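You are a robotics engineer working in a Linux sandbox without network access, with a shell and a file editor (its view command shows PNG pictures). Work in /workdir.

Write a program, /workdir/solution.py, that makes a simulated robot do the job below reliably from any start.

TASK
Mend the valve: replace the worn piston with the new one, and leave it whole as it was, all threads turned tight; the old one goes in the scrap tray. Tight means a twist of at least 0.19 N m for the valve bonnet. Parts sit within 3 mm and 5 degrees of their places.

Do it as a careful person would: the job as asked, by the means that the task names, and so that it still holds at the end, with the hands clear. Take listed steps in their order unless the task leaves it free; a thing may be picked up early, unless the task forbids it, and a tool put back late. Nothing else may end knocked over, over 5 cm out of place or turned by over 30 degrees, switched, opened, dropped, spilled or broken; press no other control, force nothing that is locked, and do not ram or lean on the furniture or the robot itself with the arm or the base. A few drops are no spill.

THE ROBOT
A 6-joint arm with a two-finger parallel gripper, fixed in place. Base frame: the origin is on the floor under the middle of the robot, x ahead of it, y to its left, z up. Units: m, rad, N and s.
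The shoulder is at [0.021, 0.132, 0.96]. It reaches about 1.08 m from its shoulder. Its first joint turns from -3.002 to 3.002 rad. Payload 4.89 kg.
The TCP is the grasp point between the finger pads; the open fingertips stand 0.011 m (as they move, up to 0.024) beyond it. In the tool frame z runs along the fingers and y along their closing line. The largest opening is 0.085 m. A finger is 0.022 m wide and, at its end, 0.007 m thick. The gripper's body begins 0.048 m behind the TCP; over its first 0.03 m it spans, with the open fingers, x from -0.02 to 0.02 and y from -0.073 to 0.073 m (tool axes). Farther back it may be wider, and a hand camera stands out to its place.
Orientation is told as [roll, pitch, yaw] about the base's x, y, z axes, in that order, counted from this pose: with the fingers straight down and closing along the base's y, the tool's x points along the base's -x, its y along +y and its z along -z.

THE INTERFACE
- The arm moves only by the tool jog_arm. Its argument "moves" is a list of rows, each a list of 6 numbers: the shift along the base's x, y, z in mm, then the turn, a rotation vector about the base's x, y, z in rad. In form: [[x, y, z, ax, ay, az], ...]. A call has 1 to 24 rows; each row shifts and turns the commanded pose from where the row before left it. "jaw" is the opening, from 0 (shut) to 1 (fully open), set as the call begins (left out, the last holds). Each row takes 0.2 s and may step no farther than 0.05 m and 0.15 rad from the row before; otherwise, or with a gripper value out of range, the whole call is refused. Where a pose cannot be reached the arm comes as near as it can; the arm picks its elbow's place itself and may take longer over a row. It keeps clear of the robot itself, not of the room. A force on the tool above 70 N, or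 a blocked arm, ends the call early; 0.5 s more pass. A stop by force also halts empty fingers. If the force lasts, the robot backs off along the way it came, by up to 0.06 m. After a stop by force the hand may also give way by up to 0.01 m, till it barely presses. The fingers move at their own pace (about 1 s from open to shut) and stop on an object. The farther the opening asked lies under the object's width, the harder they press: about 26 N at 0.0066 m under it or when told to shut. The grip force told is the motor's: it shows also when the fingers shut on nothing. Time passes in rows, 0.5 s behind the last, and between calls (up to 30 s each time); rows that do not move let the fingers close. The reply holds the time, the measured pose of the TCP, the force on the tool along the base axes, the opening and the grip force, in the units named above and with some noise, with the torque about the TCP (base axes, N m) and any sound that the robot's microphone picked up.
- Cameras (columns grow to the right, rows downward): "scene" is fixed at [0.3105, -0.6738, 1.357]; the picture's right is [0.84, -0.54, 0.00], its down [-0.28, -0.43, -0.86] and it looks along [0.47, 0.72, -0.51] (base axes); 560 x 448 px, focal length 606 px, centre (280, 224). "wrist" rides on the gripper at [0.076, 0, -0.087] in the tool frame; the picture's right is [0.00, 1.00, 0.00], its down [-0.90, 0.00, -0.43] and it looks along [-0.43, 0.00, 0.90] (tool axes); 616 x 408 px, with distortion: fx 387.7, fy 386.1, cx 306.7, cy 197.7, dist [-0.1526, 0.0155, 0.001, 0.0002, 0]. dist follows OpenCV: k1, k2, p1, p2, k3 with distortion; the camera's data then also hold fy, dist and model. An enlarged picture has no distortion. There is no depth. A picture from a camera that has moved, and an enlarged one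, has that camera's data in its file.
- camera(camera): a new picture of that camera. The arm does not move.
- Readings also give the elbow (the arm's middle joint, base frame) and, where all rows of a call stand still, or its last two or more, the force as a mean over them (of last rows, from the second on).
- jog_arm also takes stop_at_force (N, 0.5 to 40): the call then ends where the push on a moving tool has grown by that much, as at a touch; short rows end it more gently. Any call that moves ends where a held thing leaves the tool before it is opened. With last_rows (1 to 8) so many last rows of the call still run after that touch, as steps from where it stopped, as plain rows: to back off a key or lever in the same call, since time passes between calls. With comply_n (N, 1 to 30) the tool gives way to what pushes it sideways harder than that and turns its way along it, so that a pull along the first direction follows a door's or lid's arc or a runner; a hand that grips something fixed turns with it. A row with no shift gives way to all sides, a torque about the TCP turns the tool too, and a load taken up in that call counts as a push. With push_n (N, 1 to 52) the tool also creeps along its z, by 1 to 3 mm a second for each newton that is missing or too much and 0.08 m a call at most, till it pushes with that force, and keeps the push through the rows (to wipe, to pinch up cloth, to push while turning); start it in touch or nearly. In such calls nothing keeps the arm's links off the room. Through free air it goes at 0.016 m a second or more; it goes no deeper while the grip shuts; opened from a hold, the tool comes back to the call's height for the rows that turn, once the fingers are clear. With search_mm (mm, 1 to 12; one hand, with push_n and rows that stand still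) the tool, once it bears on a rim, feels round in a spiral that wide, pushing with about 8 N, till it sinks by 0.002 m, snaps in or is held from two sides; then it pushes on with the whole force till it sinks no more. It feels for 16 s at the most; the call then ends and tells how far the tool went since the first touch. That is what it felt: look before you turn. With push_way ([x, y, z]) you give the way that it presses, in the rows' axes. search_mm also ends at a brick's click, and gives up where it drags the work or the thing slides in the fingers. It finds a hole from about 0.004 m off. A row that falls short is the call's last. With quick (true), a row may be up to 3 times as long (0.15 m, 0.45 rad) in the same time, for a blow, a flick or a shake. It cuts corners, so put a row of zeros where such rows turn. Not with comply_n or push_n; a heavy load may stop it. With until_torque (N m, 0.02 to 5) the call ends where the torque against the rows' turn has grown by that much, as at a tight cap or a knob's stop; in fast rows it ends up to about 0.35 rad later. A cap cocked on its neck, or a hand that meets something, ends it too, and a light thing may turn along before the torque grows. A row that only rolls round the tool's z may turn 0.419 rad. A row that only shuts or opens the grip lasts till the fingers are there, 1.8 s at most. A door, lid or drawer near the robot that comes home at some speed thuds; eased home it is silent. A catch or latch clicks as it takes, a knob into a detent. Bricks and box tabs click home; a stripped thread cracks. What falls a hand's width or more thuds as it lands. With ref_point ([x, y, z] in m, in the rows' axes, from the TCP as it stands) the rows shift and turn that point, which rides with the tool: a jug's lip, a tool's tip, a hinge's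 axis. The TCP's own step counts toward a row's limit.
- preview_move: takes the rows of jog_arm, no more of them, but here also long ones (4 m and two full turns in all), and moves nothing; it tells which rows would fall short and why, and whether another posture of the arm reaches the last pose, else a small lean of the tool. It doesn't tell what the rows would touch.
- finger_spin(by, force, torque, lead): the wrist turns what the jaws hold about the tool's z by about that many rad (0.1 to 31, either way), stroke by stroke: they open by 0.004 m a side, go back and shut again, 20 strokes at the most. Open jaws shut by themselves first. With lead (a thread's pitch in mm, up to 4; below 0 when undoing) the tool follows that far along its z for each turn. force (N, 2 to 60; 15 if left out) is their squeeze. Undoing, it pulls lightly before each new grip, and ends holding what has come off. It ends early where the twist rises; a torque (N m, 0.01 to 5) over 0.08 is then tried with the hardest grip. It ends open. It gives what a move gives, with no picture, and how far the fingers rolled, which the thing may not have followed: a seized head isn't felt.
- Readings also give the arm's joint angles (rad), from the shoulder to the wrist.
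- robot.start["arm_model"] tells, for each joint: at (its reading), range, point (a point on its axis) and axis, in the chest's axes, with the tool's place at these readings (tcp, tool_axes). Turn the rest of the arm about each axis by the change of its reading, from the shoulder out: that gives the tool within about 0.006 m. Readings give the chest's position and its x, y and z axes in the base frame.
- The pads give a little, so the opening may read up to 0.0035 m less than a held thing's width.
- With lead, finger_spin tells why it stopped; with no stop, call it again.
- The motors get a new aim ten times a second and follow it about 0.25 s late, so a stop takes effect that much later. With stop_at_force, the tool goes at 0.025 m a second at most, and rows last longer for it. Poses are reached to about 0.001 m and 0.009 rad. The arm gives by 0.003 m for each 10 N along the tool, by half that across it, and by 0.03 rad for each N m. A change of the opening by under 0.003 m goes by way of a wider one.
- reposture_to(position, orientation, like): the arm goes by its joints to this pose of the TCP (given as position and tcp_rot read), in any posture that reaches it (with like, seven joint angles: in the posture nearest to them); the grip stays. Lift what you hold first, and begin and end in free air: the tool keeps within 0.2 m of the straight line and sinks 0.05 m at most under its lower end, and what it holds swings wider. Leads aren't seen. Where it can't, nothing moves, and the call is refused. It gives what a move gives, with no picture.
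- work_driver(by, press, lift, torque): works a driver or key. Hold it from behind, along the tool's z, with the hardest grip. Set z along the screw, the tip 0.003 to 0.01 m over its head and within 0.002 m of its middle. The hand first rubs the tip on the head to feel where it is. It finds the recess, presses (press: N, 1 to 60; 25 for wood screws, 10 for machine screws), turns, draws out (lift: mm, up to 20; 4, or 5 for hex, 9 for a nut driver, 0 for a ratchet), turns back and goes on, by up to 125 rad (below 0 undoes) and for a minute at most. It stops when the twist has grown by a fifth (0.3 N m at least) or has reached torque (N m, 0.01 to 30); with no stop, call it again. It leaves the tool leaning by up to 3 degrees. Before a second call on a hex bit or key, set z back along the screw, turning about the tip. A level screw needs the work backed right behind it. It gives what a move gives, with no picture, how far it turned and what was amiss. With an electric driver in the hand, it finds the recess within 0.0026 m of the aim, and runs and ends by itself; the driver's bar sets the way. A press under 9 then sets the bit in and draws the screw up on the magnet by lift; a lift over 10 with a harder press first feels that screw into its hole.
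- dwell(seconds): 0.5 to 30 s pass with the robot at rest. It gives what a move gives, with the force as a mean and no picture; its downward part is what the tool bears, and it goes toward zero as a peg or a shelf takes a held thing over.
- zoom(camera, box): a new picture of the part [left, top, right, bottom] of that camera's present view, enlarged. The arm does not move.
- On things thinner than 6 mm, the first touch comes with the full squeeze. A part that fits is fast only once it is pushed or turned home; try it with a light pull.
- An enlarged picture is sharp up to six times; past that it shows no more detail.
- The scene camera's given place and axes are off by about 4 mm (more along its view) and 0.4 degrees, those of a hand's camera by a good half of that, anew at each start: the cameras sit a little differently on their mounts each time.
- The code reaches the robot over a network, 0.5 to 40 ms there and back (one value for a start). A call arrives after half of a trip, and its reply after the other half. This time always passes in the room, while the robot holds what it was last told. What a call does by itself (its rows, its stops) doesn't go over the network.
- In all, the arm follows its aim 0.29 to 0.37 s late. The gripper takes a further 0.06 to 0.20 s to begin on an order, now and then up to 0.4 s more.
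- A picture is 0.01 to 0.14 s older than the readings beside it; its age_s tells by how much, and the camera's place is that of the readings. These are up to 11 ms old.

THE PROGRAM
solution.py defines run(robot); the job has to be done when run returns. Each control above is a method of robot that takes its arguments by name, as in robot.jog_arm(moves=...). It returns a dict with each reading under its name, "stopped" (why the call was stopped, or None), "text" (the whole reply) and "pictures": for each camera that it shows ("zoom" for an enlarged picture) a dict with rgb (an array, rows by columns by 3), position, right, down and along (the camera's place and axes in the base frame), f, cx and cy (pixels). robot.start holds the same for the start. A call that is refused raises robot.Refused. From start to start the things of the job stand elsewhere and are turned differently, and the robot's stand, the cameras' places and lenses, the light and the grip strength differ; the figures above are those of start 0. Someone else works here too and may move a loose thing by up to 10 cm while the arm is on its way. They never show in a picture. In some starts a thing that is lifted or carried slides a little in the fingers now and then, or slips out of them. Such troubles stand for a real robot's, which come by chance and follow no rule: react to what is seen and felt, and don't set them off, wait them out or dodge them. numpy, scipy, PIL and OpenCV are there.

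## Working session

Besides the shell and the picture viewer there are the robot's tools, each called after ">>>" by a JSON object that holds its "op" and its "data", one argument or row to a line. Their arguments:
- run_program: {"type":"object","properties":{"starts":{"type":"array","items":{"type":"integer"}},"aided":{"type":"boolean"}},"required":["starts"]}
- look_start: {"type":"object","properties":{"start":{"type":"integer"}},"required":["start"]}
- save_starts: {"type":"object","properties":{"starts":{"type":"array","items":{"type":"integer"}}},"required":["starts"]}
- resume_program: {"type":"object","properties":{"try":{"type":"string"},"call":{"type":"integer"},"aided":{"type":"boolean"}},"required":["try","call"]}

Start 0 reads:
t: 0.0
position: [0.4273, 0.2483, 1.0445]
tcp_rot: [0.0, 0.0, 0.0]
ft_force: [0.1, -0.2, 0.4]
wrist_torque: [-0.04, 0.01, -0.02]
opening: 0.0854
grasp_force: 0.1
joint angles: [0.288, -0.136, 0.0, 1.95, 1.813, 1.571, 0.288]
elbow: [0.0038, -0.0103, 1.3812]
chest position: [-0.0, 0.0001, 0.96]
chest axes: [[1.0, 0.0, 0.0], [0.0, 1.0, 0.0], [0.0, 0.0, 1.0]]
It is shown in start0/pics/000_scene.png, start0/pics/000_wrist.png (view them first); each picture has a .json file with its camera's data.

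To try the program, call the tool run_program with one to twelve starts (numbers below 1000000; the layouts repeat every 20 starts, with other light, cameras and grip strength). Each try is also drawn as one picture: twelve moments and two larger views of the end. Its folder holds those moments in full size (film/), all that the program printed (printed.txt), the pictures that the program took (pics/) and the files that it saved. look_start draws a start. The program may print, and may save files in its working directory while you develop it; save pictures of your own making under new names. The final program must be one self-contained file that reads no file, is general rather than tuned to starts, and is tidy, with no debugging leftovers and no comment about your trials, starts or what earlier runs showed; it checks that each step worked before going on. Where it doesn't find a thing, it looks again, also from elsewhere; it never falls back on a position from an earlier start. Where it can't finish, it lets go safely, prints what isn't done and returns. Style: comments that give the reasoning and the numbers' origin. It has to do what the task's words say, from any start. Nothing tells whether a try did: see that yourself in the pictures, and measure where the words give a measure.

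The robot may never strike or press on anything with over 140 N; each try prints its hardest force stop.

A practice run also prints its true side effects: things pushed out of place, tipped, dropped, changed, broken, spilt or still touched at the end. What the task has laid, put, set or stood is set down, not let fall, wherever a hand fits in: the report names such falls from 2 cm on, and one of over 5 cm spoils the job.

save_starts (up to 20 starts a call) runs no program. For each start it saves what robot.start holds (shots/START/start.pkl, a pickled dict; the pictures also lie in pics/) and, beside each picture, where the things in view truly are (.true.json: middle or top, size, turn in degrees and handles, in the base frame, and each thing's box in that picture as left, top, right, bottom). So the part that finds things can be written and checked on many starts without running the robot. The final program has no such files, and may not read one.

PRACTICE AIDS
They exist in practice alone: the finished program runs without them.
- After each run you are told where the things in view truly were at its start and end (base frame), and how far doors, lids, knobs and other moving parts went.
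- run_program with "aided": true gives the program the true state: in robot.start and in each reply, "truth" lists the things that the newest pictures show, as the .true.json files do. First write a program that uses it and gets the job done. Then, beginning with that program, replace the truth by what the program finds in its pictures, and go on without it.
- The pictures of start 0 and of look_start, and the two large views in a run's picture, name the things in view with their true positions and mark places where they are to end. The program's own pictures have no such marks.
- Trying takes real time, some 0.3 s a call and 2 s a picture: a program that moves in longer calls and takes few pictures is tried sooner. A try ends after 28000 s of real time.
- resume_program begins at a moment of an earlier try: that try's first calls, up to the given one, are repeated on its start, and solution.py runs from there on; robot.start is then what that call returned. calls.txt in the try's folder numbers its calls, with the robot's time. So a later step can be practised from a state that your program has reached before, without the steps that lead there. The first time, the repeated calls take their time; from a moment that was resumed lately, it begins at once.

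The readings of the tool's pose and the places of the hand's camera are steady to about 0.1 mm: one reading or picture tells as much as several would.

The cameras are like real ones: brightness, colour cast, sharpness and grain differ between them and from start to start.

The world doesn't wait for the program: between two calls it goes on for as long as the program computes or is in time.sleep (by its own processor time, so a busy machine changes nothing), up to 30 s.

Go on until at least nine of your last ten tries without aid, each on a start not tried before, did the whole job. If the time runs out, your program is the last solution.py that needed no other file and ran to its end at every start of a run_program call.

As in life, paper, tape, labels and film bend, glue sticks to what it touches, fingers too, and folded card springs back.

```bash
cd /workdir; ls -laR . | head -50; cat start0/pics/*.json; nproc; free -g
```

```text
.:
total 16
drwxr-xr-x  4 agent agent 4096 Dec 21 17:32 .
drwxr-xr-x 22 root  root  4096 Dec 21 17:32 ..
drwxr-xr-x  2 agent agent 4096 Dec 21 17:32 pics
drwxr-xr-x  3 agent agent 4096 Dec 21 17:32 start0

./pics:
total 8
drwxr-xr-x 2 agent agent 4096 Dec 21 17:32 .
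drwxr-xr-x 4 agent agent 4096 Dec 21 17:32 ..

./start0:
total 12
drwxr-xr-x 3 agent agent 4096 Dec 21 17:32 .
drwxr-xr-x 4 agent agent 4096 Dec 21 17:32 ..
drwxr-xr-x 2 agent agent 4096 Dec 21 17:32 pics

./start0/pics:
total 540
drwxr-xr-x 2 agent agent   4096 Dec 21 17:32 .
drwxr-xr-x 3 agent agent   4096 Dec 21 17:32 ..
-rw-r--r-- 1 agent agent    196 Jan  1  1970 000_scene.json
-rw-r--r-- 1 agent agent 289807 Jan  1  1970 000_scene.png
-rw-r--r-- 1 agent agent    272 Jan  1  1970 000_wrist.json
-rw-r--r-- 1 agent agent 244419 Jan  1  1970 000_wrist.png
{"position": [0.3105, -0.6738, 1.357], "right": [0.8397, -0.543, 0.0], "down": [-0.2774, -0.429, -0.8596], "along": [0.4668, 0.7219, -0.5109], "f": 606.5, "cx": 280.0, "cy": 224.0, "age_s": 0.085}{"position": [0.3512, 0.2483, 1.1315], "right": [-0.0003, 1.0, 0.0002], "down": [0.9028, 0.0002, 0.4302], "along": [0.4302, 0.0003, -0.9028], "f": 387.7, "cx": 306.7, "cy": 197.7, "fy": 386.1, "dist": [-0.1526, 0.0155, 0.001, 0.0002, 0], "model": "radial", "age_s": 0.072}2
               total        used        free      shared  buff/cache   available
Mem:               3           0           3           0           0           3
Swap:              0           0           0
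```

View /workdir/start0/pics/000_scene.png

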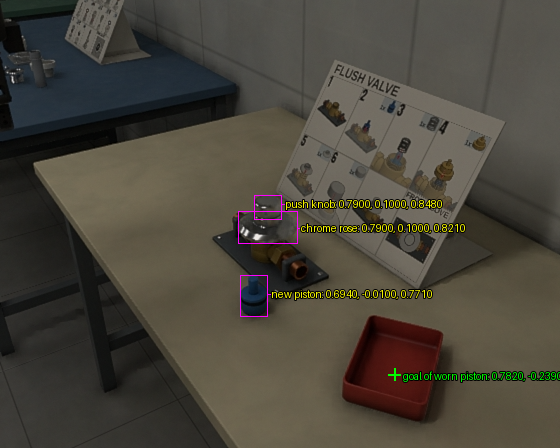

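View /workdir/start0/pics/000_wrist.png

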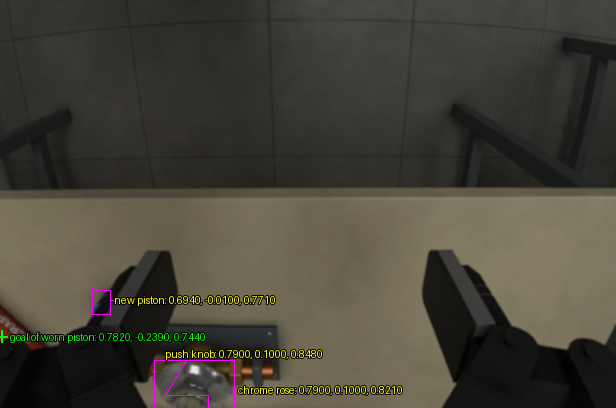

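>>> {"op": "save_starts", "data": {
  "starts": [0,1,2,3,4,5,6,7,8,9,10,11,12,13,14,15,16,17,18,19]
}}

```text
shots/0: start.pkl, pics/000_scene.true.json, pics/000_wrist.true.json
shots/1: start.pkl, pics/000_scene.true.json, pics/000_wrist.true.json
shots/2: start.pkl, pics/000_scene.true.json, pics/000_wrist.true.json
shots/3: start.pkl, pics/000_scene.true.json, pics/000_wrist.true.json
shots/4: start.pkl, pics/000_scene.true.json, pics/000_wrist.true.json
shots/5: start.pkl, pics/000_scene.true.json, pics/000_wrist.true.json
shots/6: start.pkl, pics/000_scene.true.json, pics/000_wrist.true.json
shots/7: start.pkl, pics/000_scene.true.json, pics/000_wrist.true.json
shots/8: start.pkl, pics/000_scene.true.json, pics/000_wrist.true.json
shots/9: start.pkl, pics/000_scene.true.json, pics/000_wrist.true.json
shots/10: start.pkl, pics/000_scene.true.json, pics/000_wrist.true.json
shots/11: start.pkl, pics/000_scene.true.json, pics/000_wrist.true.json
shots/12: start.pkl, pics/000_scene.true.json, pics/000_wrist.true.json
shots/13: start.pkl, pics/000_scene.true.json, pics/000_wrist.true.json
shots/14: start.pkl, pics/000_scene.true.json, pics/000_wrist.true.json
shots/15: start.pkl, pics/000_scene.true.json, pics/000_wrist.true.json
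shots/16: start.pkl, pics/000_scene.true.json, pics/000_wrist.true.json
shots/17: start.pkl, pics/000_scene.true.json, pics/000_wrist.true.json
shots/18: start.pkl, pics/000_scene.true.json, pics/000_wrist.true.json
shots/19: start.pkl, pics/000_scene.true.json, pics/000_wrist.true.json
```

```bash
cd /workdir; cat > solution.py <<'EOF'
import numpy as np
def run(robot):
    print({k:v for k,v in robot.start.items() if k not in ('pictures',)})
    for box in ([270,50,510,290],[320,55,420,160],[400,75,505,185],[275,130,375,235],[350,170,470,290],[205,180,335,325],[225,190,305,260], [230,265,280,325],[330,305,455,425]):
        r = robot.zoom(camera='scene', box=box)
        print(r['text'])
        print({k:(v if k!='rgb' else v.shape) for k,v in r['pictures']['zoom'].items()})
EOF
```

```text
(no output)
```

>>> {"op": "run_program", "data": {
  "starts": [0],
  "aided": true
}}

```text
start 0: the program ran to its end; ended at 1 s after 9 calls; force stops 0; side effects: none; picture: runs/002_start0/film.png
truly, at the start (base frame, m): new piston middle [0.694, -0.01, 0.771], turned 69.0 degrees; chrome rose middle [0.79, 0.1, 0.821], turned -90.0 degrees; push knob middle [0.79, 0.1, 0.848], turned -90.0 degrees; scrap top [0.782, -0.239, 0.744], turned -145.0 degrees
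truly, at the end (base frame, m): new piston middle [0.694, -0.01, 0.771], turned 69.0 degrees; chrome rose middle [0.79, 0.1, 0.821], turned -90.0 degrees; push knob middle [0.79, 0.1, 0.848], turned -90.0 degrees; scrap top [0.782, -0.239, 0.744], turned -145.0 degrees
: 324.8, 'age_s': 0.088, 'rgb': (448, 560, 3)}
4.27 times; it has an f, cx and cy of its own
{'position': array([ 0.3105, -0.6738,  1.357 ]), 'right': array([ 0.8397, -0.543 ,  0.    ]), 'down': array([-0.2774, -0.429 , -0.8596]), 'along': array([ 0.4668,  0.7219, -0.5109]), 'f': 2587.9, 'cx': -104.0, 'cy': 721.1, 'age_s': 0.071, 'rgb': (448, 560, 3)}
4.07 times; it has an f, cx and cy of its own
{'position': array([ 0.3105, -0.6738,  1.357 ]), 'right': array([ 0.8397, -0.543 ,  0.    ]), 'down': array([-0.2774, -0.429 , -0.8596]), 'along': array([ 0.4668,  0.7219, -0.5109]), 'f': 2470.2, 'cx': -422.5, 'cy': 606.8, 'age_s': 0.098, 'rgb': (448, 560, 3)}
4.27 times; it has an f, cx and cy of its own
{'position': array([ 0.3105, -0.6738,  1.357 ]), 'right': array([ 0.8397, -0.543 ,  0.    ]), 'down': array([-0.2774, -0.429 , -0.8596]), 'along': array([ 0.4668,  0.7219, -0.5109]), 'f': 2587.9, 'cx': 88.0, 'cy': 401.1, 'age_s': 0.091, 'rgb': (448, 560, 3)}
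3.73 times; it has an f, cx and cy of its own
{'position': array([ 0.3105, -0.6738,  1.357 ]), 'right': array([ 0.8397, -0.543 ,  0.    ]), 'down': array([-0.2774, -0.429 , -0.8596]), 'along': array([ 0.4668,  0.7219, -0.5109]), 'f': 2264.4, 'cx': -205.3, 'cy': 201.6, 'age_s': 0.084, 'rgb': (448, 560, 3)}
3.09 times; it has an f, cx and cy of its own
{'position': array([ 0.3105, -0.6738,  1.357 ]), 'right': array([ 0.8397, -0.543 ,  0.    ]), 'down': array([-0.2774, -0.429 , -0.8596]), 'along': array([ 0.4668,  0.7219, -0.5109]), 'f': 1874.0, 'cx': 310.9, 'cy': 135.9, 'age_s': 0.101, 'rgb': (448, 560, 3)}
6.40 times; it has an f, cx and cy of its own
{'position': array([ 0.3105, -0.6738,  1.357 ]), 'right': array([ 0.8397, -0.543 ,  0.    ]), 'down': array([-0.2774, -0.429 , -0.8596]), 'along': array([ 0.4668,  0.7219, -0.5109]), 'f': 3881.8, 'cx': 376.0, 'cy': 217.6, 'age_s': 0.094, 'rgb': (448, 560, 3)}
7.47 times; it has an f, cx and cy of its own
{'position': array([ 0.3105, -0.6738,  1.357 ]), 'right': array([ 0.8397, -0.543 ,  0.    ]), 'down': array([-0.2774, -0.429 , -0.8596]), 'along': array([ 0.4668,  0.7219, -0.5109]), 'f': 4528.8, 'cx': 466.7, 'cy': -306.1, 'age_s': 0.087, 'rgb': (448, 560, 3)}
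3.73 times; it has an f, cx and cy of its own
{'position': array([ 0.3105, -0.6738,  1.357 ]), 'right': array([ 0.8397, -0.543 ,  0.    ]), 'down': array([-0.2774, -0.429 , -0.8596]), 'along': array([ 0.4668,  0.7219, -0.5109]), 'f': 2264.4, 'cx': -140.0, 'cy': -302.4, 'age_s': 0.081, 'rgb': (448, 560, 3)}
```

```bash
cd /workdir; ls -R runs | head -50; head -c 5000 runs/002_start0/printed.txt; echo; cat shots/0/pics/*.true.json; for i in $(seq 0 19); do python3 -c "
import json
d=json.load(open('shots/$i/pics/000_scene.true.json')); print($i, d)"; done
```

```text
runs:
002_start0

runs/002_start0:
calls.txt
film
film.png
pics
printed.txt
solution.py

runs/002_start0/film:
00_0s.png
01_0s.png
02_0s.png
03_0s.png
04_0s.png
05_0s.png
06_1s.png
07_1s.png
08_1s.png
09_1s.png
10_1s.png
11_1s.png

runs/002_start0/pics:
000_scene.json
000_scene.png
000_wrist.json
000_wrist.png
001_zoom.json
001_zoom.png
002_zoom.json
002_zoom.png
003_zoom.json
003_zoom.png
004_zoom.json
004_zoom.png
005_zoom.json
005_zoom.png
006_zoom.json
006_zoom.png
007_zoom.json
007_zoom.png
008_zoom.json
008_zoom.png
009_zoom.json
009_zoom.png
{'stopped': None, 'text': 't: 0.0\nposition: [0.4273, 0.2483, 1.0445]\ntcp_rot: [0.0, 0.0, 0.0]\nft_force: [0.1, -0.2, 0.4]\nwrist_torque: [-0.04, 0.01, -0.02]\nopening: 0.0854\ngrasp_force: 0.1\njoint angles: [0.288, -0.136, 0.0, 1.95, 1.813, 1.571, 0.288]\nelbow: [0.0038, -0.0103, 1.3812]\nchest position: [-0.0, 0.0001, 0.96]\nchest axes: [[1.0, 0.0, 0.0], [0.0, 1.0, 0.0], [0.0, 0.0, 1.0]]', 't': 0.0, 'position': [0.4273, 0.2483, 1.0445], 'tcp_rot': [0.0, 0.0, 0.0], 'ft_force': [0.1, -0.2, 0.4], 'wrist_torque': [-0.04, 0.01, -0.02], 'opening': 0.0854, 'grasp_force': 0.1, 'joint angles': [0.288, -0.136, 0.0, 1.95, 1.813, 1.571, 0.288], 'elbow': [0.0038, -0.0103,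 1.3812], 'chest position': [-0.0, 0.0001, 0.96], 'chest axes': [[1.0, 0.0, 0.0], [0.0, 1.0, 0.0], [0.0, 0.0, 1.0]], 'truth': [{'name': 'new piston', 'centre': [0.694, -0.01, 0.771], 'size': [0.042, 0.042, 0.062], 'yaw': 69.0, 'tilt': 0, 'foot_top_z': [0.74, 0.802]}, {'name': 'chrome rose', 'centre': [0.79, 0.1, 0.821], 'size': [0.104, 0.104, 0.029], 'yaw': -90.0, 'tilt': 0, 'foot_top_z': [0.806, 0.835]}, {'name': 'push knob', 'centre': [0.79, 0.1, 0.848], 'size': [0.046, 0.046, 0.024], 'yaw': -90.0, 'tilt': 0, 'foot_top_z': [0.836, 0.86]}, {'name': 'scrap', 'top': [0.782, -0.239, 0.744], 'size': [0.144, 0.104], 'yaw': -145.0}], 'arm_model': {'at': [0.28728, -0.13631, 0.0, 1.95041, 1.8141, 1.5708, 0.28728], 'range': [[-2.96706, 2.96706], [-1.65806, 1.95477], [0.0, 0.0], [0.03491, 2.86234], [-1.15192, 4.76475], [-2.96706, 2.96706], [-3.05433, 3.05433]], 'point': [[0.06, 0.0, 0.0], [0.0209, 0.1323, 0.0], [0.0209, 0.1323, 0.0], [0.0026, -0.0096, 0.4211], [0.3675, 0.0981, 0.3266], [0.3315, 0.2199, 0.3266], [0.4274, 0.2483, 0.2267]], 'axis': [[0.0, 0.0, 1.0], [-0.2833, 0.959, 0.0], [0.0, 0.0, 0.0], [-0.2833, 0.959, 0.0], [0.2833, -0.959, 0.0], [-0.959, -0.2833, 0.0], [0.0, 0.0, -1.0]], 'slides': [False, False, False, False, False, False, False], 'tcp': [0.4274, 0.2483, 0.0846], 'tool_axes': [[-1.0, 0.0, 0.0], [0.0, 1.0, 0.0], [0.0, 0.0, -1.0]]}}
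1.87 times; it has an f, cx and cy of its own
{'position': array([ 0.3105, -0.6738,  1.357 ]), 'right': array([ 0.8397, -0.543 ,  0.    ]), 'down': array([-0.2774, -0.429 , -0.8596]), 'along': array([ 0.4668,  0.7219, -0.5109]), 'f': 1132.2, 'cx': 74.7, 'cy': 324.8, 'age_s': 0.088, 'rgb': (448, 560, 3)}
4.27 times; it has an f, cx and cy of its own
{'position': array([ 0.3105, -0.6738,  1.357 ]), 'right': array([ 0.8397, -0.543 ,  0.    ]), 'down': array([-0.2774, -0.429 , -0.8596]), 'along': array([ 0.4668,  0.7219, -0.5109]), 'f': 2587.9, 'cx': -104.0, 'cy': 721.1, 'age_s': 0.071, 'rgb': (448, 560, 3)}
4.07 times; it has an f, cx and cy of its own
{'position': array([ 0.3105, -0.6738,  1.357 ]), 'right': array([ 0.8397, -0.543 ,  0.    ]), 'down': array([-0.2774, -0.429 , -0.8596]), 'along': array([ 0.4668,  0.7219, -0.5109]), 'f': 2470.2, 'cx': -422.5, 'cy': 606.8, 'age_s': 0.098, 'rgb': (448, 560, 3)}
4.27 times; it has an f, cx and cy of its own
{'position': array([ 0.3105, -0.6738,  1.357 ]), 'right': array([ 0.8397, -0.543 ,  0.    ]), 'down': array([-0.2774, -0.429 , -0.8596]), 'along': array([ 0.4668,  0.7219, -0.5109]), 'f': 2587.9, 'cx': 88.0, 'cy': 401.1, 'age_s': 0.091, 'rgb': (448, 560, 3)}
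3.73 times; it has an f, cx and cy of its own
{'position': array([ 0.3105, -0.6738,  1.357 ]), 'right': array([ 0.8397, -0.543 ,  0.    ]), 'down': array([-0.2774, -0.429 , -0.8596]), 'along': array([ 0.4668,  0.7219, -0.5109]), 'f': 2264.4, 'cx': -205.3, 'cy': 201.6, 'age_s': 0.084, 'rgb': (448, 560, 3)}
3.09 times; it has an f, cx and cy of its own
{'position': array([ 0.3105, -0.6738,  1.357 ]), 'right': array([ 0.8397, -0.543 ,  0.    ]), 'down': array([-0.2774, -0.429 , -0.8596]), 'along': array([ 0.4668,  0.7219, -0.5109]), 'f': 1874.0, 'cx': 310.9, 'cy': 135.9, 'age_s': 0.101, 'rgb': (448, 560, 3)}
6.40 times; it has an f, cx and cy of its own
{'position': array([ 0.3105, -0.6738,  1.357 ]), 'right': array([ 0.8397, -0.543 ,  0.    ]), 'down': array([-0.2774, -0.429 , -0.8596]), 'along': array([ 0.4668,  0.7219, -0.5109]), 'f': 3881.8, 'cx': 376.0, 'cy': 217.6, 'age_s': 0.094, 'rgb': (448, 560, 3)}
7.47 times; it has an f, cx and cy of its own
{'position': array([ 0.3105, -0.6738,  1.357 ]), 'right': array([ 0.8397, -0.543 ,  0.    ]), 'down': array([-0.2774, -0.429 , -0.8596]), 'along': array([ 0.4668,  0.7219, -0.5109]), 'f': 4528.8, 'cx': 466.7, 'cy': -306.1, 'age_s': 0.087, 'rgb': (448, 560, 3)}
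3.73 times; it has an f, cx and cy of its own
{'position': array([ 0.3105, -0.6738,  1.357 ]), 'right': array([ 0.8397, -0.543 ,  0.    ]), 'down': array([-0.2774, -0.429 , -0.8596]), 'along': array([ 0.4668,  0.7219, -0.5109]), 'f': 2264.4, 'cx': -140.0, 'cy': -302.4, 'age_s': 0.081, 'rgb': (448, 560, 3)}

{"time_s": 0.0, "things": [{"name": "new piston", "centre": [0.694, -0.01, 0.771], "size": [0.042, 0.042, 0.062], "yaw": 69.0, "tilt": 0, "foot_top_z": [0.74, 0.802], "box": [240, 275, 267, 316]}, {"name": "chrome rose", "centre": [0.79, 0.1, 0.821], "size": [0.104, 0.104, 0.029], "yaw": -90.0, "tilt": 0, "foot_top_z": [0.806, 0.835], "box": [238, 211, 297, 243]}, {"name": "push knob", "centre": [0.79, 0.1, 0.848], "size": [0.046, 0.046, 0.024], "yaw": -90.0, "tilt": 0, "foot_top_z": [0.836, 0.86], "box": [254, 195, 281, 219]}, {"name": "scrap", "top": [0.782, -0.239, 0.744], "size": [0.144, 0.104], "yaw": -145.0}]}{"time_s": 0.0, "things": [{"name": "new piston", "centre": [0.694, -0.01, 0.771], "size": [0.042, 0.042, 0.062], "yaw": 69.0, "tilt": 0, "foot_top_z": [0.74, 0.802], "box": [92, 290, 110, 314]}, {"name": "chrome rose", "centre": [0.79, 0.1, 0.821], "size": [0.104, 0.104, 0.029], "yaw": -90.0, "tilt": 0, "foot_top_z": [0.806, 0.835], "box": [154, 360, 234, 415]}, {"name": "push knob", "centre": [0.79, 0.1, 0.848], "size": [0.046, 0.046, 0.024], "yaw": -90.0, "tilt": 0, "foot_top_z": [0.836, 0.86], "box": [165, 395, 208, 433]}, {"name": "scrap", "top": [0.782, -0.239, 0.744], "size": [0.144, 0.104], "yaw": -145.0}]}0 {'time_s': 0.0, 'things': [{'name': 'new piston', 'centre': [0.694, -0.01, 0.771], 'size': [0.042, 0.042, 0.062], 'yaw': 69.0, 'tilt': 0, 'foot_top_z': [0.74, 0.802], 'box': [240, 275, 267, 316]}, {'name': 'chrome rose', 'centre': [0.79, 0.1, 0.821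], 'size': [0.104, 0.104, 0.029], 'yaw': -90.0, 'tilt': 0, 'foot_top_z': [0.806, 0.835], 'box': [238, 211, 297, 243]}, {'name': 'push knob', 'centre': [0.79, 0.1, 0.848], 'size': [0.046, 0.046, 0.024], 'yaw': -90.0, 'tilt': 0, 'foot_top_z': [0.836, 0.86], 'box': [254, 195, 281, 219]}, {'name': 'scrap', 'top': [0.782, -0.239, 0.744], 'size': [0.144, 0.104], 'yaw': -145.0}]}
1 {'time_s': 0.0, 'things': [{'name': 'new piston', 'centre': [0.73, -0.154, 0.771], 'size': [0.042, 0.042, 0.062], 'yaw': 53.0, 'tilt': 0, 'foot_top_z': [0.74, 0.802], 'box': [306, 282, 332, 322]}, {'name': 'chrome rose', 'centre': [0.84, 0.0, 0.821], 'size': [0.104, 0.104, 0.029], 'yaw': -90.0, 'tilt': 0, 'foot_top_z': [0.806, 0.835], 'box': [164, 281, 235, 329]}, {'name': 'push knob', 'centre': [0.84, 0.0, 0.848], 'size': [0.046, 0.046, 0.024], 'yaw': -90.0, 'tilt': 0, 'foot_top_z': [0.836, 0.86], 'box': [181, 268, 214, 299]}, {'name': 'scrap', 'top': [0.906, -0.233, 0.744], 'size': [0.144, 0.104], 'yaw': -79.0}]}
2 {'time_s': 0.0, 'things': [{'name': 'new piston', 'centre': [0.619, -0.257, 0.771], 'size': [0.042, 0.042, 0.062], 'yaw': -77.0, 'tilt': 0, 'foot_top_z': [0.74, 0.802], 'box': [306, 279, 331, 311]}, {'name': 'chrome rose', 'centre': [0.79, -0.1, 0.821], 'size': [0.104, 0.104, 0.029], 'yaw': -90.0, 'tilt': 0, 'foot_top_z': [0.806, 0.835], 'box': [148, 275, 213, 331]}, {'name': 'push knob', 'centre': [0.79, -0.1, 0.848], 'size': [0.046, 0.046, 0.024], 'yaw': -90.0, 'tilt': 0, 'foot_top_z': [0.836, 0.86], 'box': [162, 273, 193, 305]}, {'name': 'scrap', 'top': [0.799, -0.346, 0.744], 'size': [0.144, 0.104], 'yaw': -92.0}]}
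3 {'time_s': 0.0, 'things': [{'name': 'new piston', 'centre': [0.55, -0.158, 0.771], 'size': [0.042, 0.042, 0.062], 'yaw': 104.0, 'tilt': 0, 'foot_top_z': [0.74, 0.802], 'box': [268, 338, 296, 376]}, {'name': 'chrome rose', 'centre': [0.74, -0.05, 0.821], 'size': [0.104, 0.104, 0.029], 'yaw': -90.0, 'tilt': 0, 'foot_top_z': [0.806, 0.835], 'box': [265, 214, 327, 256]}, {'name': 'push knob', 'centre': [0.74, -0.05, 0.848], 'size': [0.046, 0.046, 0.024], 'yaw': -90.0, 'tilt': 0, 'foot_top_z': [0.836, 0.86], 'box': [282, 203, 310, 231]}, {'name': 'scrap', 'top': [0.703, -0.313, 0.744], 'size': [0.144, 0.104], 'yaw': -55.0}]}
4 {'time_s': 0.0, 'things': [{'name': 'new piston', 'centre': [0.593, -0.254, 0.771], 'size': [0.042, 0.042, 0.062], 'yaw': 83.0, 'tilt': 0, 'foot_top_z': [0.74, 0.802], 'box': [394, 307, 422, 347]}, {'name': 'chrome rose', 'centre': [0.74, -0.05, 0.821], 'size': [0.104, 0.104, 0.029], 'yaw': -90.0, 'tilt': 0, 'foot_top_z': [0.806, 0.835], 'box': [216, 289, 284, 334]}, {'name': 'push knob', 'centre': [0.74, -0.05, 0.848], 'size': [0.046, 0.046, 0.024], 'yaw': -90.0, 'tilt': 0, 'foot_top_z': [0.836, 0.86], 'box': [234, 276, 265, 305]}, {'name': 'scrap', 'top': [0.792, -0.329, 0.744], 'size': [0.144, 0.104], 'yaw': 91.0}]}
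5 {'time_s': 0.0, 'things': [{'name': 'new piston', 'centre': [0.623, -0.25, 0.771], 'size': [0.042, 0.042, 0.062], 'yaw': 89.0, 'tilt': 0, 'foot_top_z': [0.74, 0.802], 'box': [305, 372, 335, 408]}, {'name': 'chrome rose', 'centre': [0.74, 0.05, 0.821], 'size': [0.104, 0.104, 0.029], 'yaw': -90.0, 'tilt': 0, 'foot_top_z': [0.806, 0.835], 'box': [243, 175, 305, 222]}, {'name': 'push knob', 'centre': [0.74, 0.05, 0.848], 'size': [0.046, 0.046, 0.024], 'yaw': -90.0, 'tilt': 0, 'foot_top_z': [0.836, 0.86], 'box': [259, 167, 288, 197]}, {'name': 'scrap', 'top': [0.747, -0.2, 0.744], 'size': [0.144, 0.104], 'yaw': -72.0}]}
6 {'time_s': 0.0, 'things': [{'name': 'new piston', 'centre': [0.781, -0.023, 0.771], 'size': [0.042, 0.042, 0.062], 'yaw': -118.0, 'tilt': 0, 'foot_top_z': [0.74, 0.802], 'box': [263, 273, 282, 299]}, {'name': 'chrome rose', 'centre': [0.89, 0.05, 0.821], 'size': [0.104, 0.104, 0.029], 'yaw': -90.0, 'tilt': 0, 'foot_top_z': [0.806, 0.835], 'box': [265, 215, 310, 248]}, {'name': 'push knob', 'centre': [0.89, 0.05, 0.848], 'size': [0.046, 0.046, 0.024], 'yaw': -90.0, 'tilt': 0, 'foot_top_z': [0.836, 0.86], 'box': [278, 209, 298, 229]}, {'name': 'scrap', 'top': [0.853, -0.173, 0.744], 'size': [0.144, 0.104], 'yaw': -96.0}]}
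7 {'time_s': 0.0, 'things': [{'name': 'new piston', 'centre': [0.677, -0.068, 0.771], 'size': [0.042, 0.042, 0.062], 'yaw': -36.0, 'tilt': 0, 'foot_top_z': [0.74, 0.802], 'box': [310, 309, 336, 342]}, {'name': 'chrome rose', 'centre': [0.79, -0.1, 0.821], 'size': [0.104, 0.104, 0.029], 'yaw': -90.0, 'tilt': 0, 'foot_top_z': [0.806, 0.835], 'box': [236, 255, 297, 302]}, {'name': 'push knob', 'centre': [0.79, -0.1, 0.848], 'size': [0.046, 0.046, 0.024], 'yaw': -90.0, 'tilt': 0, 'foot_top_z': [0.836, 0.86], 'box': [252, 249, 280, 277]}, {'name': 'scrap', 'top': [0.896, -0.342, 0.744], 'size': [0.144, 0.104], 'yaw': -77.0}]}
8 {'time_s': 0.0, 'things': [{'name': 'new piston', 'centre': [0.674, -0.188, 0.771], 'size': [0.042, 0.042, 0.062], 'yaw': 99.0, 'tilt': 0, 'foot_top_z': [0.74, 0.802], 'box': [310, 250, 337, 288]}, {'name': 'chrome rose', 'centre': [0.74, 0.0, 0.821], 'size': [0.104, 0.104, 0.029], 'yaw': -90.0, 'tilt': 0, 'foot_top_z': [0.806, 0.835], 'box': [205, 303, 282, 363]}, {'name': 'push knob', 'centre': [0.74, 0.0, 0.848], 'size': [0.046, 0.046, 0.024], 'yaw': -90.0, 'tilt': 0, 'foot_top_z': [0.836, 0.86], 'box': [225, 293, 261, 330]}, {'name': 'scrap', 'top': [0.772, -0.311, 0.744], 'size': [0.144, 0.104], 'yaw': -93.0}]}
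9 {'time_s': 0.0, 'things': [{'name': 'new piston', 'centre': [0.659, -0.201, 0.771], 'size': [0.042, 0.042, 0.062], 'yaw': -56.0, 'tilt': 0, 'foot_top_z': [0.74, 0.802], 'box': [349, 280, 372, 312]}, {'name': 'chrome rose', 'centre': [0.84, -0.05, 0.821], 'size': [0.104, 0.104, 0.029], 'yaw': -90.0, 'tilt': 0, 'foot_top_z': [0.806, 0.835], 'box': [214, 267, 268, 304]}, {'name': 'push knob', 'centre': [0.84, -0.05, 0.848], 'size': [0.046, 0.046, 0.024], 'yaw': -90.0, 'tilt': 0, 'foot_top_z': [0.836, 0.86], 'box': [228, 257, 252, 281]}, {'name': 'scrap', 'top': [0.854, -0.364, 0.744], 'size': [0.144, 0.104], 'yaw': -79.0}]}
10 {'time_s': 0.0, 'things': [{'name': 'new piston', 'centre': [0.523, -0.107, 0.771], 'size': [0.042, 0.042, 0.062], 'yaw': -158.0, 'tilt': 0, 'foot_top_z': [0.74, 0.802], 'box': [242, 322, 271, 362]}, {'name': 'chrome rose', 'centre': [0.69, 0.0, 0.821], 'size': [0.104, 0.104, 0.029], 'yaw': -90.0, 'tilt': 0, 'foot_top_z': [0.806, 0.835], 'box': [234, 210, 297, 252]}, {'name': 'push knob', 'centre': [0.69, 0.0, 0.848], 'size': [0.046, 0.046, 0.024], 'yaw': -90.0, 'tilt': 0, 'foot_top_z': [0.836, 0.86], 'box': [251, 198, 280, 226]}, {'name': 'scrap', 'top': [0.644, -0.262, 0.744], 'size': [0.144, 0.104], 'yaw': 128.0}]}
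11 {'time_s': 0.0, 'things': [{'name': 'new piston', 'centre': [0.698, -0.111, 0.771], 'size': [0.042, 0.042, 0.062], 'yaw': 175.0, 'tilt': 0, 'foot_top_z': [0.74, 0.802], 'box': [315, 254, 340, 291]}, {'name': 'chrome rose', 'centre': [0.79, 0.05, 0.821], 'size': [0.104, 0.104, 0.029], 'yaw': -90.0, 'tilt': 0, 'foot_top_z': [0.806, 0.835], 'box': [199, 271, 265, 316]}, {'name': 'push knob', 'centre': [0.79, 0.05, 0.848], 'size': [0.046, 0.046, 0.024], 'yaw': -90.0, 'tilt': 0, 'foot_top_z': [0.836, 0.86], 'box': [215, 258, 246, 288]}, {'name': 'scrap', 'top': [0.87, -0.251, 0.744], 'size': [0.144, 0.104], 'yaw': 40.0}]}
12 {'time_s': 0.0, 'things': [{'name': 'new piston', 'centre': [0.654, -0.058, 0.771], 'size': [0.042, 0.042, 0.062], 'yaw': 160.0, 'tilt': 0, 'foot_top_z': [0.74, 0.802], 'box': [308, 269, 333, 304]}, {'name': 'chrome rose', 'centre': [0.74, 0.1, 0.821], 'size': [0.104, 0.104, 0.029], 'yaw': -90.0, 'tilt': 0, 'foot_top_z': [0.806, 0.835], 'box': [187, 287, 256, 344]}, {'name': 'push knob', 'centre': [0.74, 0.1, 0.848], 'size': [0.046, 0.046, 0.024], 'yaw': -90.0, 'tilt': 0, 'foot_top_z': [0.836, 0.86], 'box': [204, 282, 236, 315]}, {'name': 'scrap', 'top': [0.777, -0.202, 0.744], 'size': [0.144, 0.104], 'yaw': -110.0}, {'name': 'scrap tray', 'centre': [0.777, -0.202, 0.757], 'size': [0.15, 0.11, 0.035], 'yaw': -110.0, 'tilt': 0, 'foot_top_z': [0.74, 0.775], 'box': [257, 176, 350, 249]}]}
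13 {'time_s': 0.0, 'things': [{'name': 'new piston', 'centre': [0.69, -0.22, 0.771], 'size': [0.042, 0.042, 0.062], 'yaw': -83.0, 'tilt': 0, 'foot_top_z': [0.74, 0.802], 'box': [304, 267, 332, 309]}, {'name': 'chrome rose', 'centre': [0.74, -0.05, 0.821], 'size': [0.104, 0.104, 0.029], 'yaw': -90.0, 'tilt': 0, 'foot_top_z': [0.806, 0.835], 'box': [181, 291, 259, 342]}, {'name': 'push knob', 'centre': [0.74, -0.05, 0.848], 'size': [0.046, 0.046, 0.024], 'yaw': -90.0, 'tilt': 0, 'foot_top_z': [0.836, 0.86], 'box': [200, 275, 236, 309]}, {'name': 'scrap', 'top': [0.79, -0.32, 0.744], 'size': [0.144, 0.104], 'yaw': -90.0}, {'name': 'scrap tray', 'centre': [0.79, -0.32, 0.757], 'size': [0.15, 0.11, 0.035], 'yaw': -90.0, 'tilt': 0, 'foot_top_z': [0.74, 0.775], 'box': [250, 208, 348, 280]}]}
14 {'time_s': 0.0, 'things': [{'name': 'new piston', 'centre': [0.562, -0.167, 0.771], 'size': [0.042, 0.042, 0.062], 'yaw': -105.0, 'tilt': 0, 'foot_top_z': [0.74, 0.802], 'box': [342, 227, 363, 258]}, {'name': 'chrome rose', 'centre': [0.74, 0.05, 0.821], 'size': [0.104, 0.104, 0.029], 'yaw': -90.0, 'tilt': 0, 'foot_top_z': [0.806, 0.835], 'box': [203, 254, 260, 292]}, {'name': 'push knob', 'centre': [0.74, 0.05, 0.848], 'size': [0.046, 0.046, 0.024], 'yaw': -90.0, 'tilt': 0, 'foot_top_z': [0.836, 0.86], 'box': [217, 243, 243, 268]}, {'name': 'scrap', 'top': [0.89, -0.204, 0.744], 'size': [0.144, 0.104], 'yaw': -76.0}]}
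15 {'time_s': 0.0, 'things': [{'name': 'new piston', 'centre': [0.667, -0.109, 0.771], 'size': [0.042, 0.042, 0.062], 'yaw': -19.0, 'tilt': 0, 'foot_top_z': [0.74, 0.802], 'box': [272, 305, 292, 331]}, {'name': 'chrome rose', 'centre': [0.79, 0.05, 0.821], 'size': [0.104, 0.104, 0.029], 'yaw': -90.0, 'tilt': 0, 'foot_top_z': [0.806, 0.835], 'box': [262, 211, 309, 247]}, {'name': 'push knob', 'centre': [0.79, 0.05, 0.848], 'size': [0.046, 0.046, 0.024], 'yaw': -90.0, 'tilt': 0, 'foot_top_z': [0.836, 0.86], 'box': [275, 206, 296, 228]}, {'name': 'scrap', 'top': [0.779, -0.209, 0.744], 'size': [0.144, 0.104], 'yaw': -91.0}]}
16 {'time_s': 0.0, 'things': [{'name': 'new piston', 'centre': [0.776, -0.386, 0.771], 'size': [0.042, 0.042, 0.062], 'yaw': -107.0, 'tilt': 0, 'foot_top_z': [0.74, 0.802], 'box': [425, 349, 458, 392]}, {'name': 'chrome rose', 'centre': [0.84, -0.05, 0.821], 'size': [0.104, 0.104, 0.029], 'yaw': -90.0, 'tilt': 0, 'foot_top_z': [0.806, 0.835], 'box': [275, 219, 332, 252]}, {'name': 'push knob', 'centre': [0.84, -0.05, 0.848], 'size': [0.046, 0.046, 0.024], 'yaw': -90.0, 'tilt': 0, 'foot_top_z': [0.836, 0.86], 'box': [291, 205, 317, 229]}, {'name': 'scrap', 'top': [0.906, -0.296, 0.744], 'size': [0.144, 0.104], 'yaw': -69.0}]}
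17 {'time_s': 0.0, 'things': [{'name': 'new piston', 'centre': [0.889, 0.105, 0.771], 'size': [0.042, 0.042, 0.062], 'yaw': -87.0, 'tilt': 0, 'foot_top_z': [0.74, 0.802], 'box': [301, 176, 319, 201]}, {'name': 'chrome rose', 'centre': [0.79, 0.05, 0.821], 'size': [0.104, 0.104, 0.029], 'yaw': -90.0, 'tilt': 0, 'foot_top_z': [0.806, 0.835], 'box': [262, 194, 309, 231]}, {'name': 'push knob', 'centre': [0.79, 0.05, 0.848], 'size': [0.046, 0.046, 0.024], 'yaw': -90.0, 'tilt': 0, 'foot_top_z': [0.836, 0.86], 'box': [275, 189, 297, 211]}, {'name': 'scrap', 'top': [0.752, -0.238, 0.744], 'size': [0.144, 0.104], 'yaw': -73.0}]}
18 {'time_s': 0.0, 'things': [{'name': 'new piston', 'centre': [0.8, -0.256, 0.771], 'size': [0.042, 0.042, 0.062], 'yaw': -126.0, 'tilt': 0, 'foot_top_z': [0.74, 0.802], 'box': [303, 251, 327, 285]}, {'name': 'chrome rose', 'centre': [0.79, -0.1, 0.821], 'size': [0.104, 0.104, 0.029], 'yaw': -90.0, 'tilt': 0, 'foot_top_z': [0.806, 0.835], 'box': [226, 284, 292, 336]}, {'name': 'push knob', 'centre': [0.79, -0.1, 0.848], 'size': [0.046, 0.046, 0.024], 'yaw': -90.0, 'tilt': 0, 'foot_top_z': [0.836, 0.86], 'box': [243, 277, 273, 308]}, {'name': 'scrap', 'top': [0.873, -0.402, 0.744], 'size': [0.144, 0.104], 'yaw': -73.0}]}
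19 {'time_s': 0.0, 'things': [{'name': 'new piston', 'centre': [0.72, -0.186, 0.771], 'size': [0.042, 0.042, 0.062], 'yaw': -8.0, 'tilt': 0, 'foot_top_z': [0.74, 0.802], 'box': [204, 299, 232, 340]}, {'name': 'chrome rose', 'centre': [0.89, -0.1, 0.821], 'size': [0.104, 0.104, 0.029], 'yaw': -90.0, 'tilt': 0, 'foot_top_z': [0.806, 0.835], 'box': [245, 222, 305, 255]}, {'name': 'push knob', 'centre': [0.89, -0.1, 0.848], 'size': [0.046, 0.046, 0.024], 'yaw': -90.0, 'tilt': 0, 'foot_top_z': [0.836, 0.86], 'box': [261, 207, 288, 231]}, {'name': 'scrap', 'top': [0.829, -0.344, 0.744], 'size': [0.144, 0.104], 'yaw': -58.0}]}
```

```bash
cd /workdir; cat > mont.py <<'EOF'
import sys
from PIL import Image, ImageDraw
def mont(files,out,cols,scale=1.0,label=True):
    ims=[Image.open(f).convert('RGB') for f in files]
    w=max(i.width for i in ims);h=max(i.height for i in ims)
    w=int(w*scale);h=int(h*scale)
    rows=(len(ims)+cols-1)//cols
    M=Image.new('RGB',(w*cols,h*rows))
    for k,i in enumerate(ims):
        i=i.resize((int(i.width*scale),int(i.height*scale)),Image.LANCZOS)
        if label: ImageDraw.Draw(i).text((3,3),files[k][-34:],fill=(255,255,0))
        M.paste(i,((k%cols)*w,(k//cols)*h))
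    M.save(out)
if __name__=='__main__':
    mont(sys.argv[4:],sys.argv[1],int(sys.argv[2]),float(sys.argv[3]))
EOF
mkdir -p v; python3 mont.py v/a.png 2 1.3 runs/002_start0/pics/00[2-5]_zoom.png; python3 mont.py v/b.png 2 1.3 runs/002_start0/pics/00[6-9]_zoom.png; python3 mont.py v/c.png 4 0.75 shots/{0,1,2,3,4,5,6,7,8,9,10,11,12,13,14,15,16,17,18,19}/pics/000_scene.png
```

```text
(no output)
```

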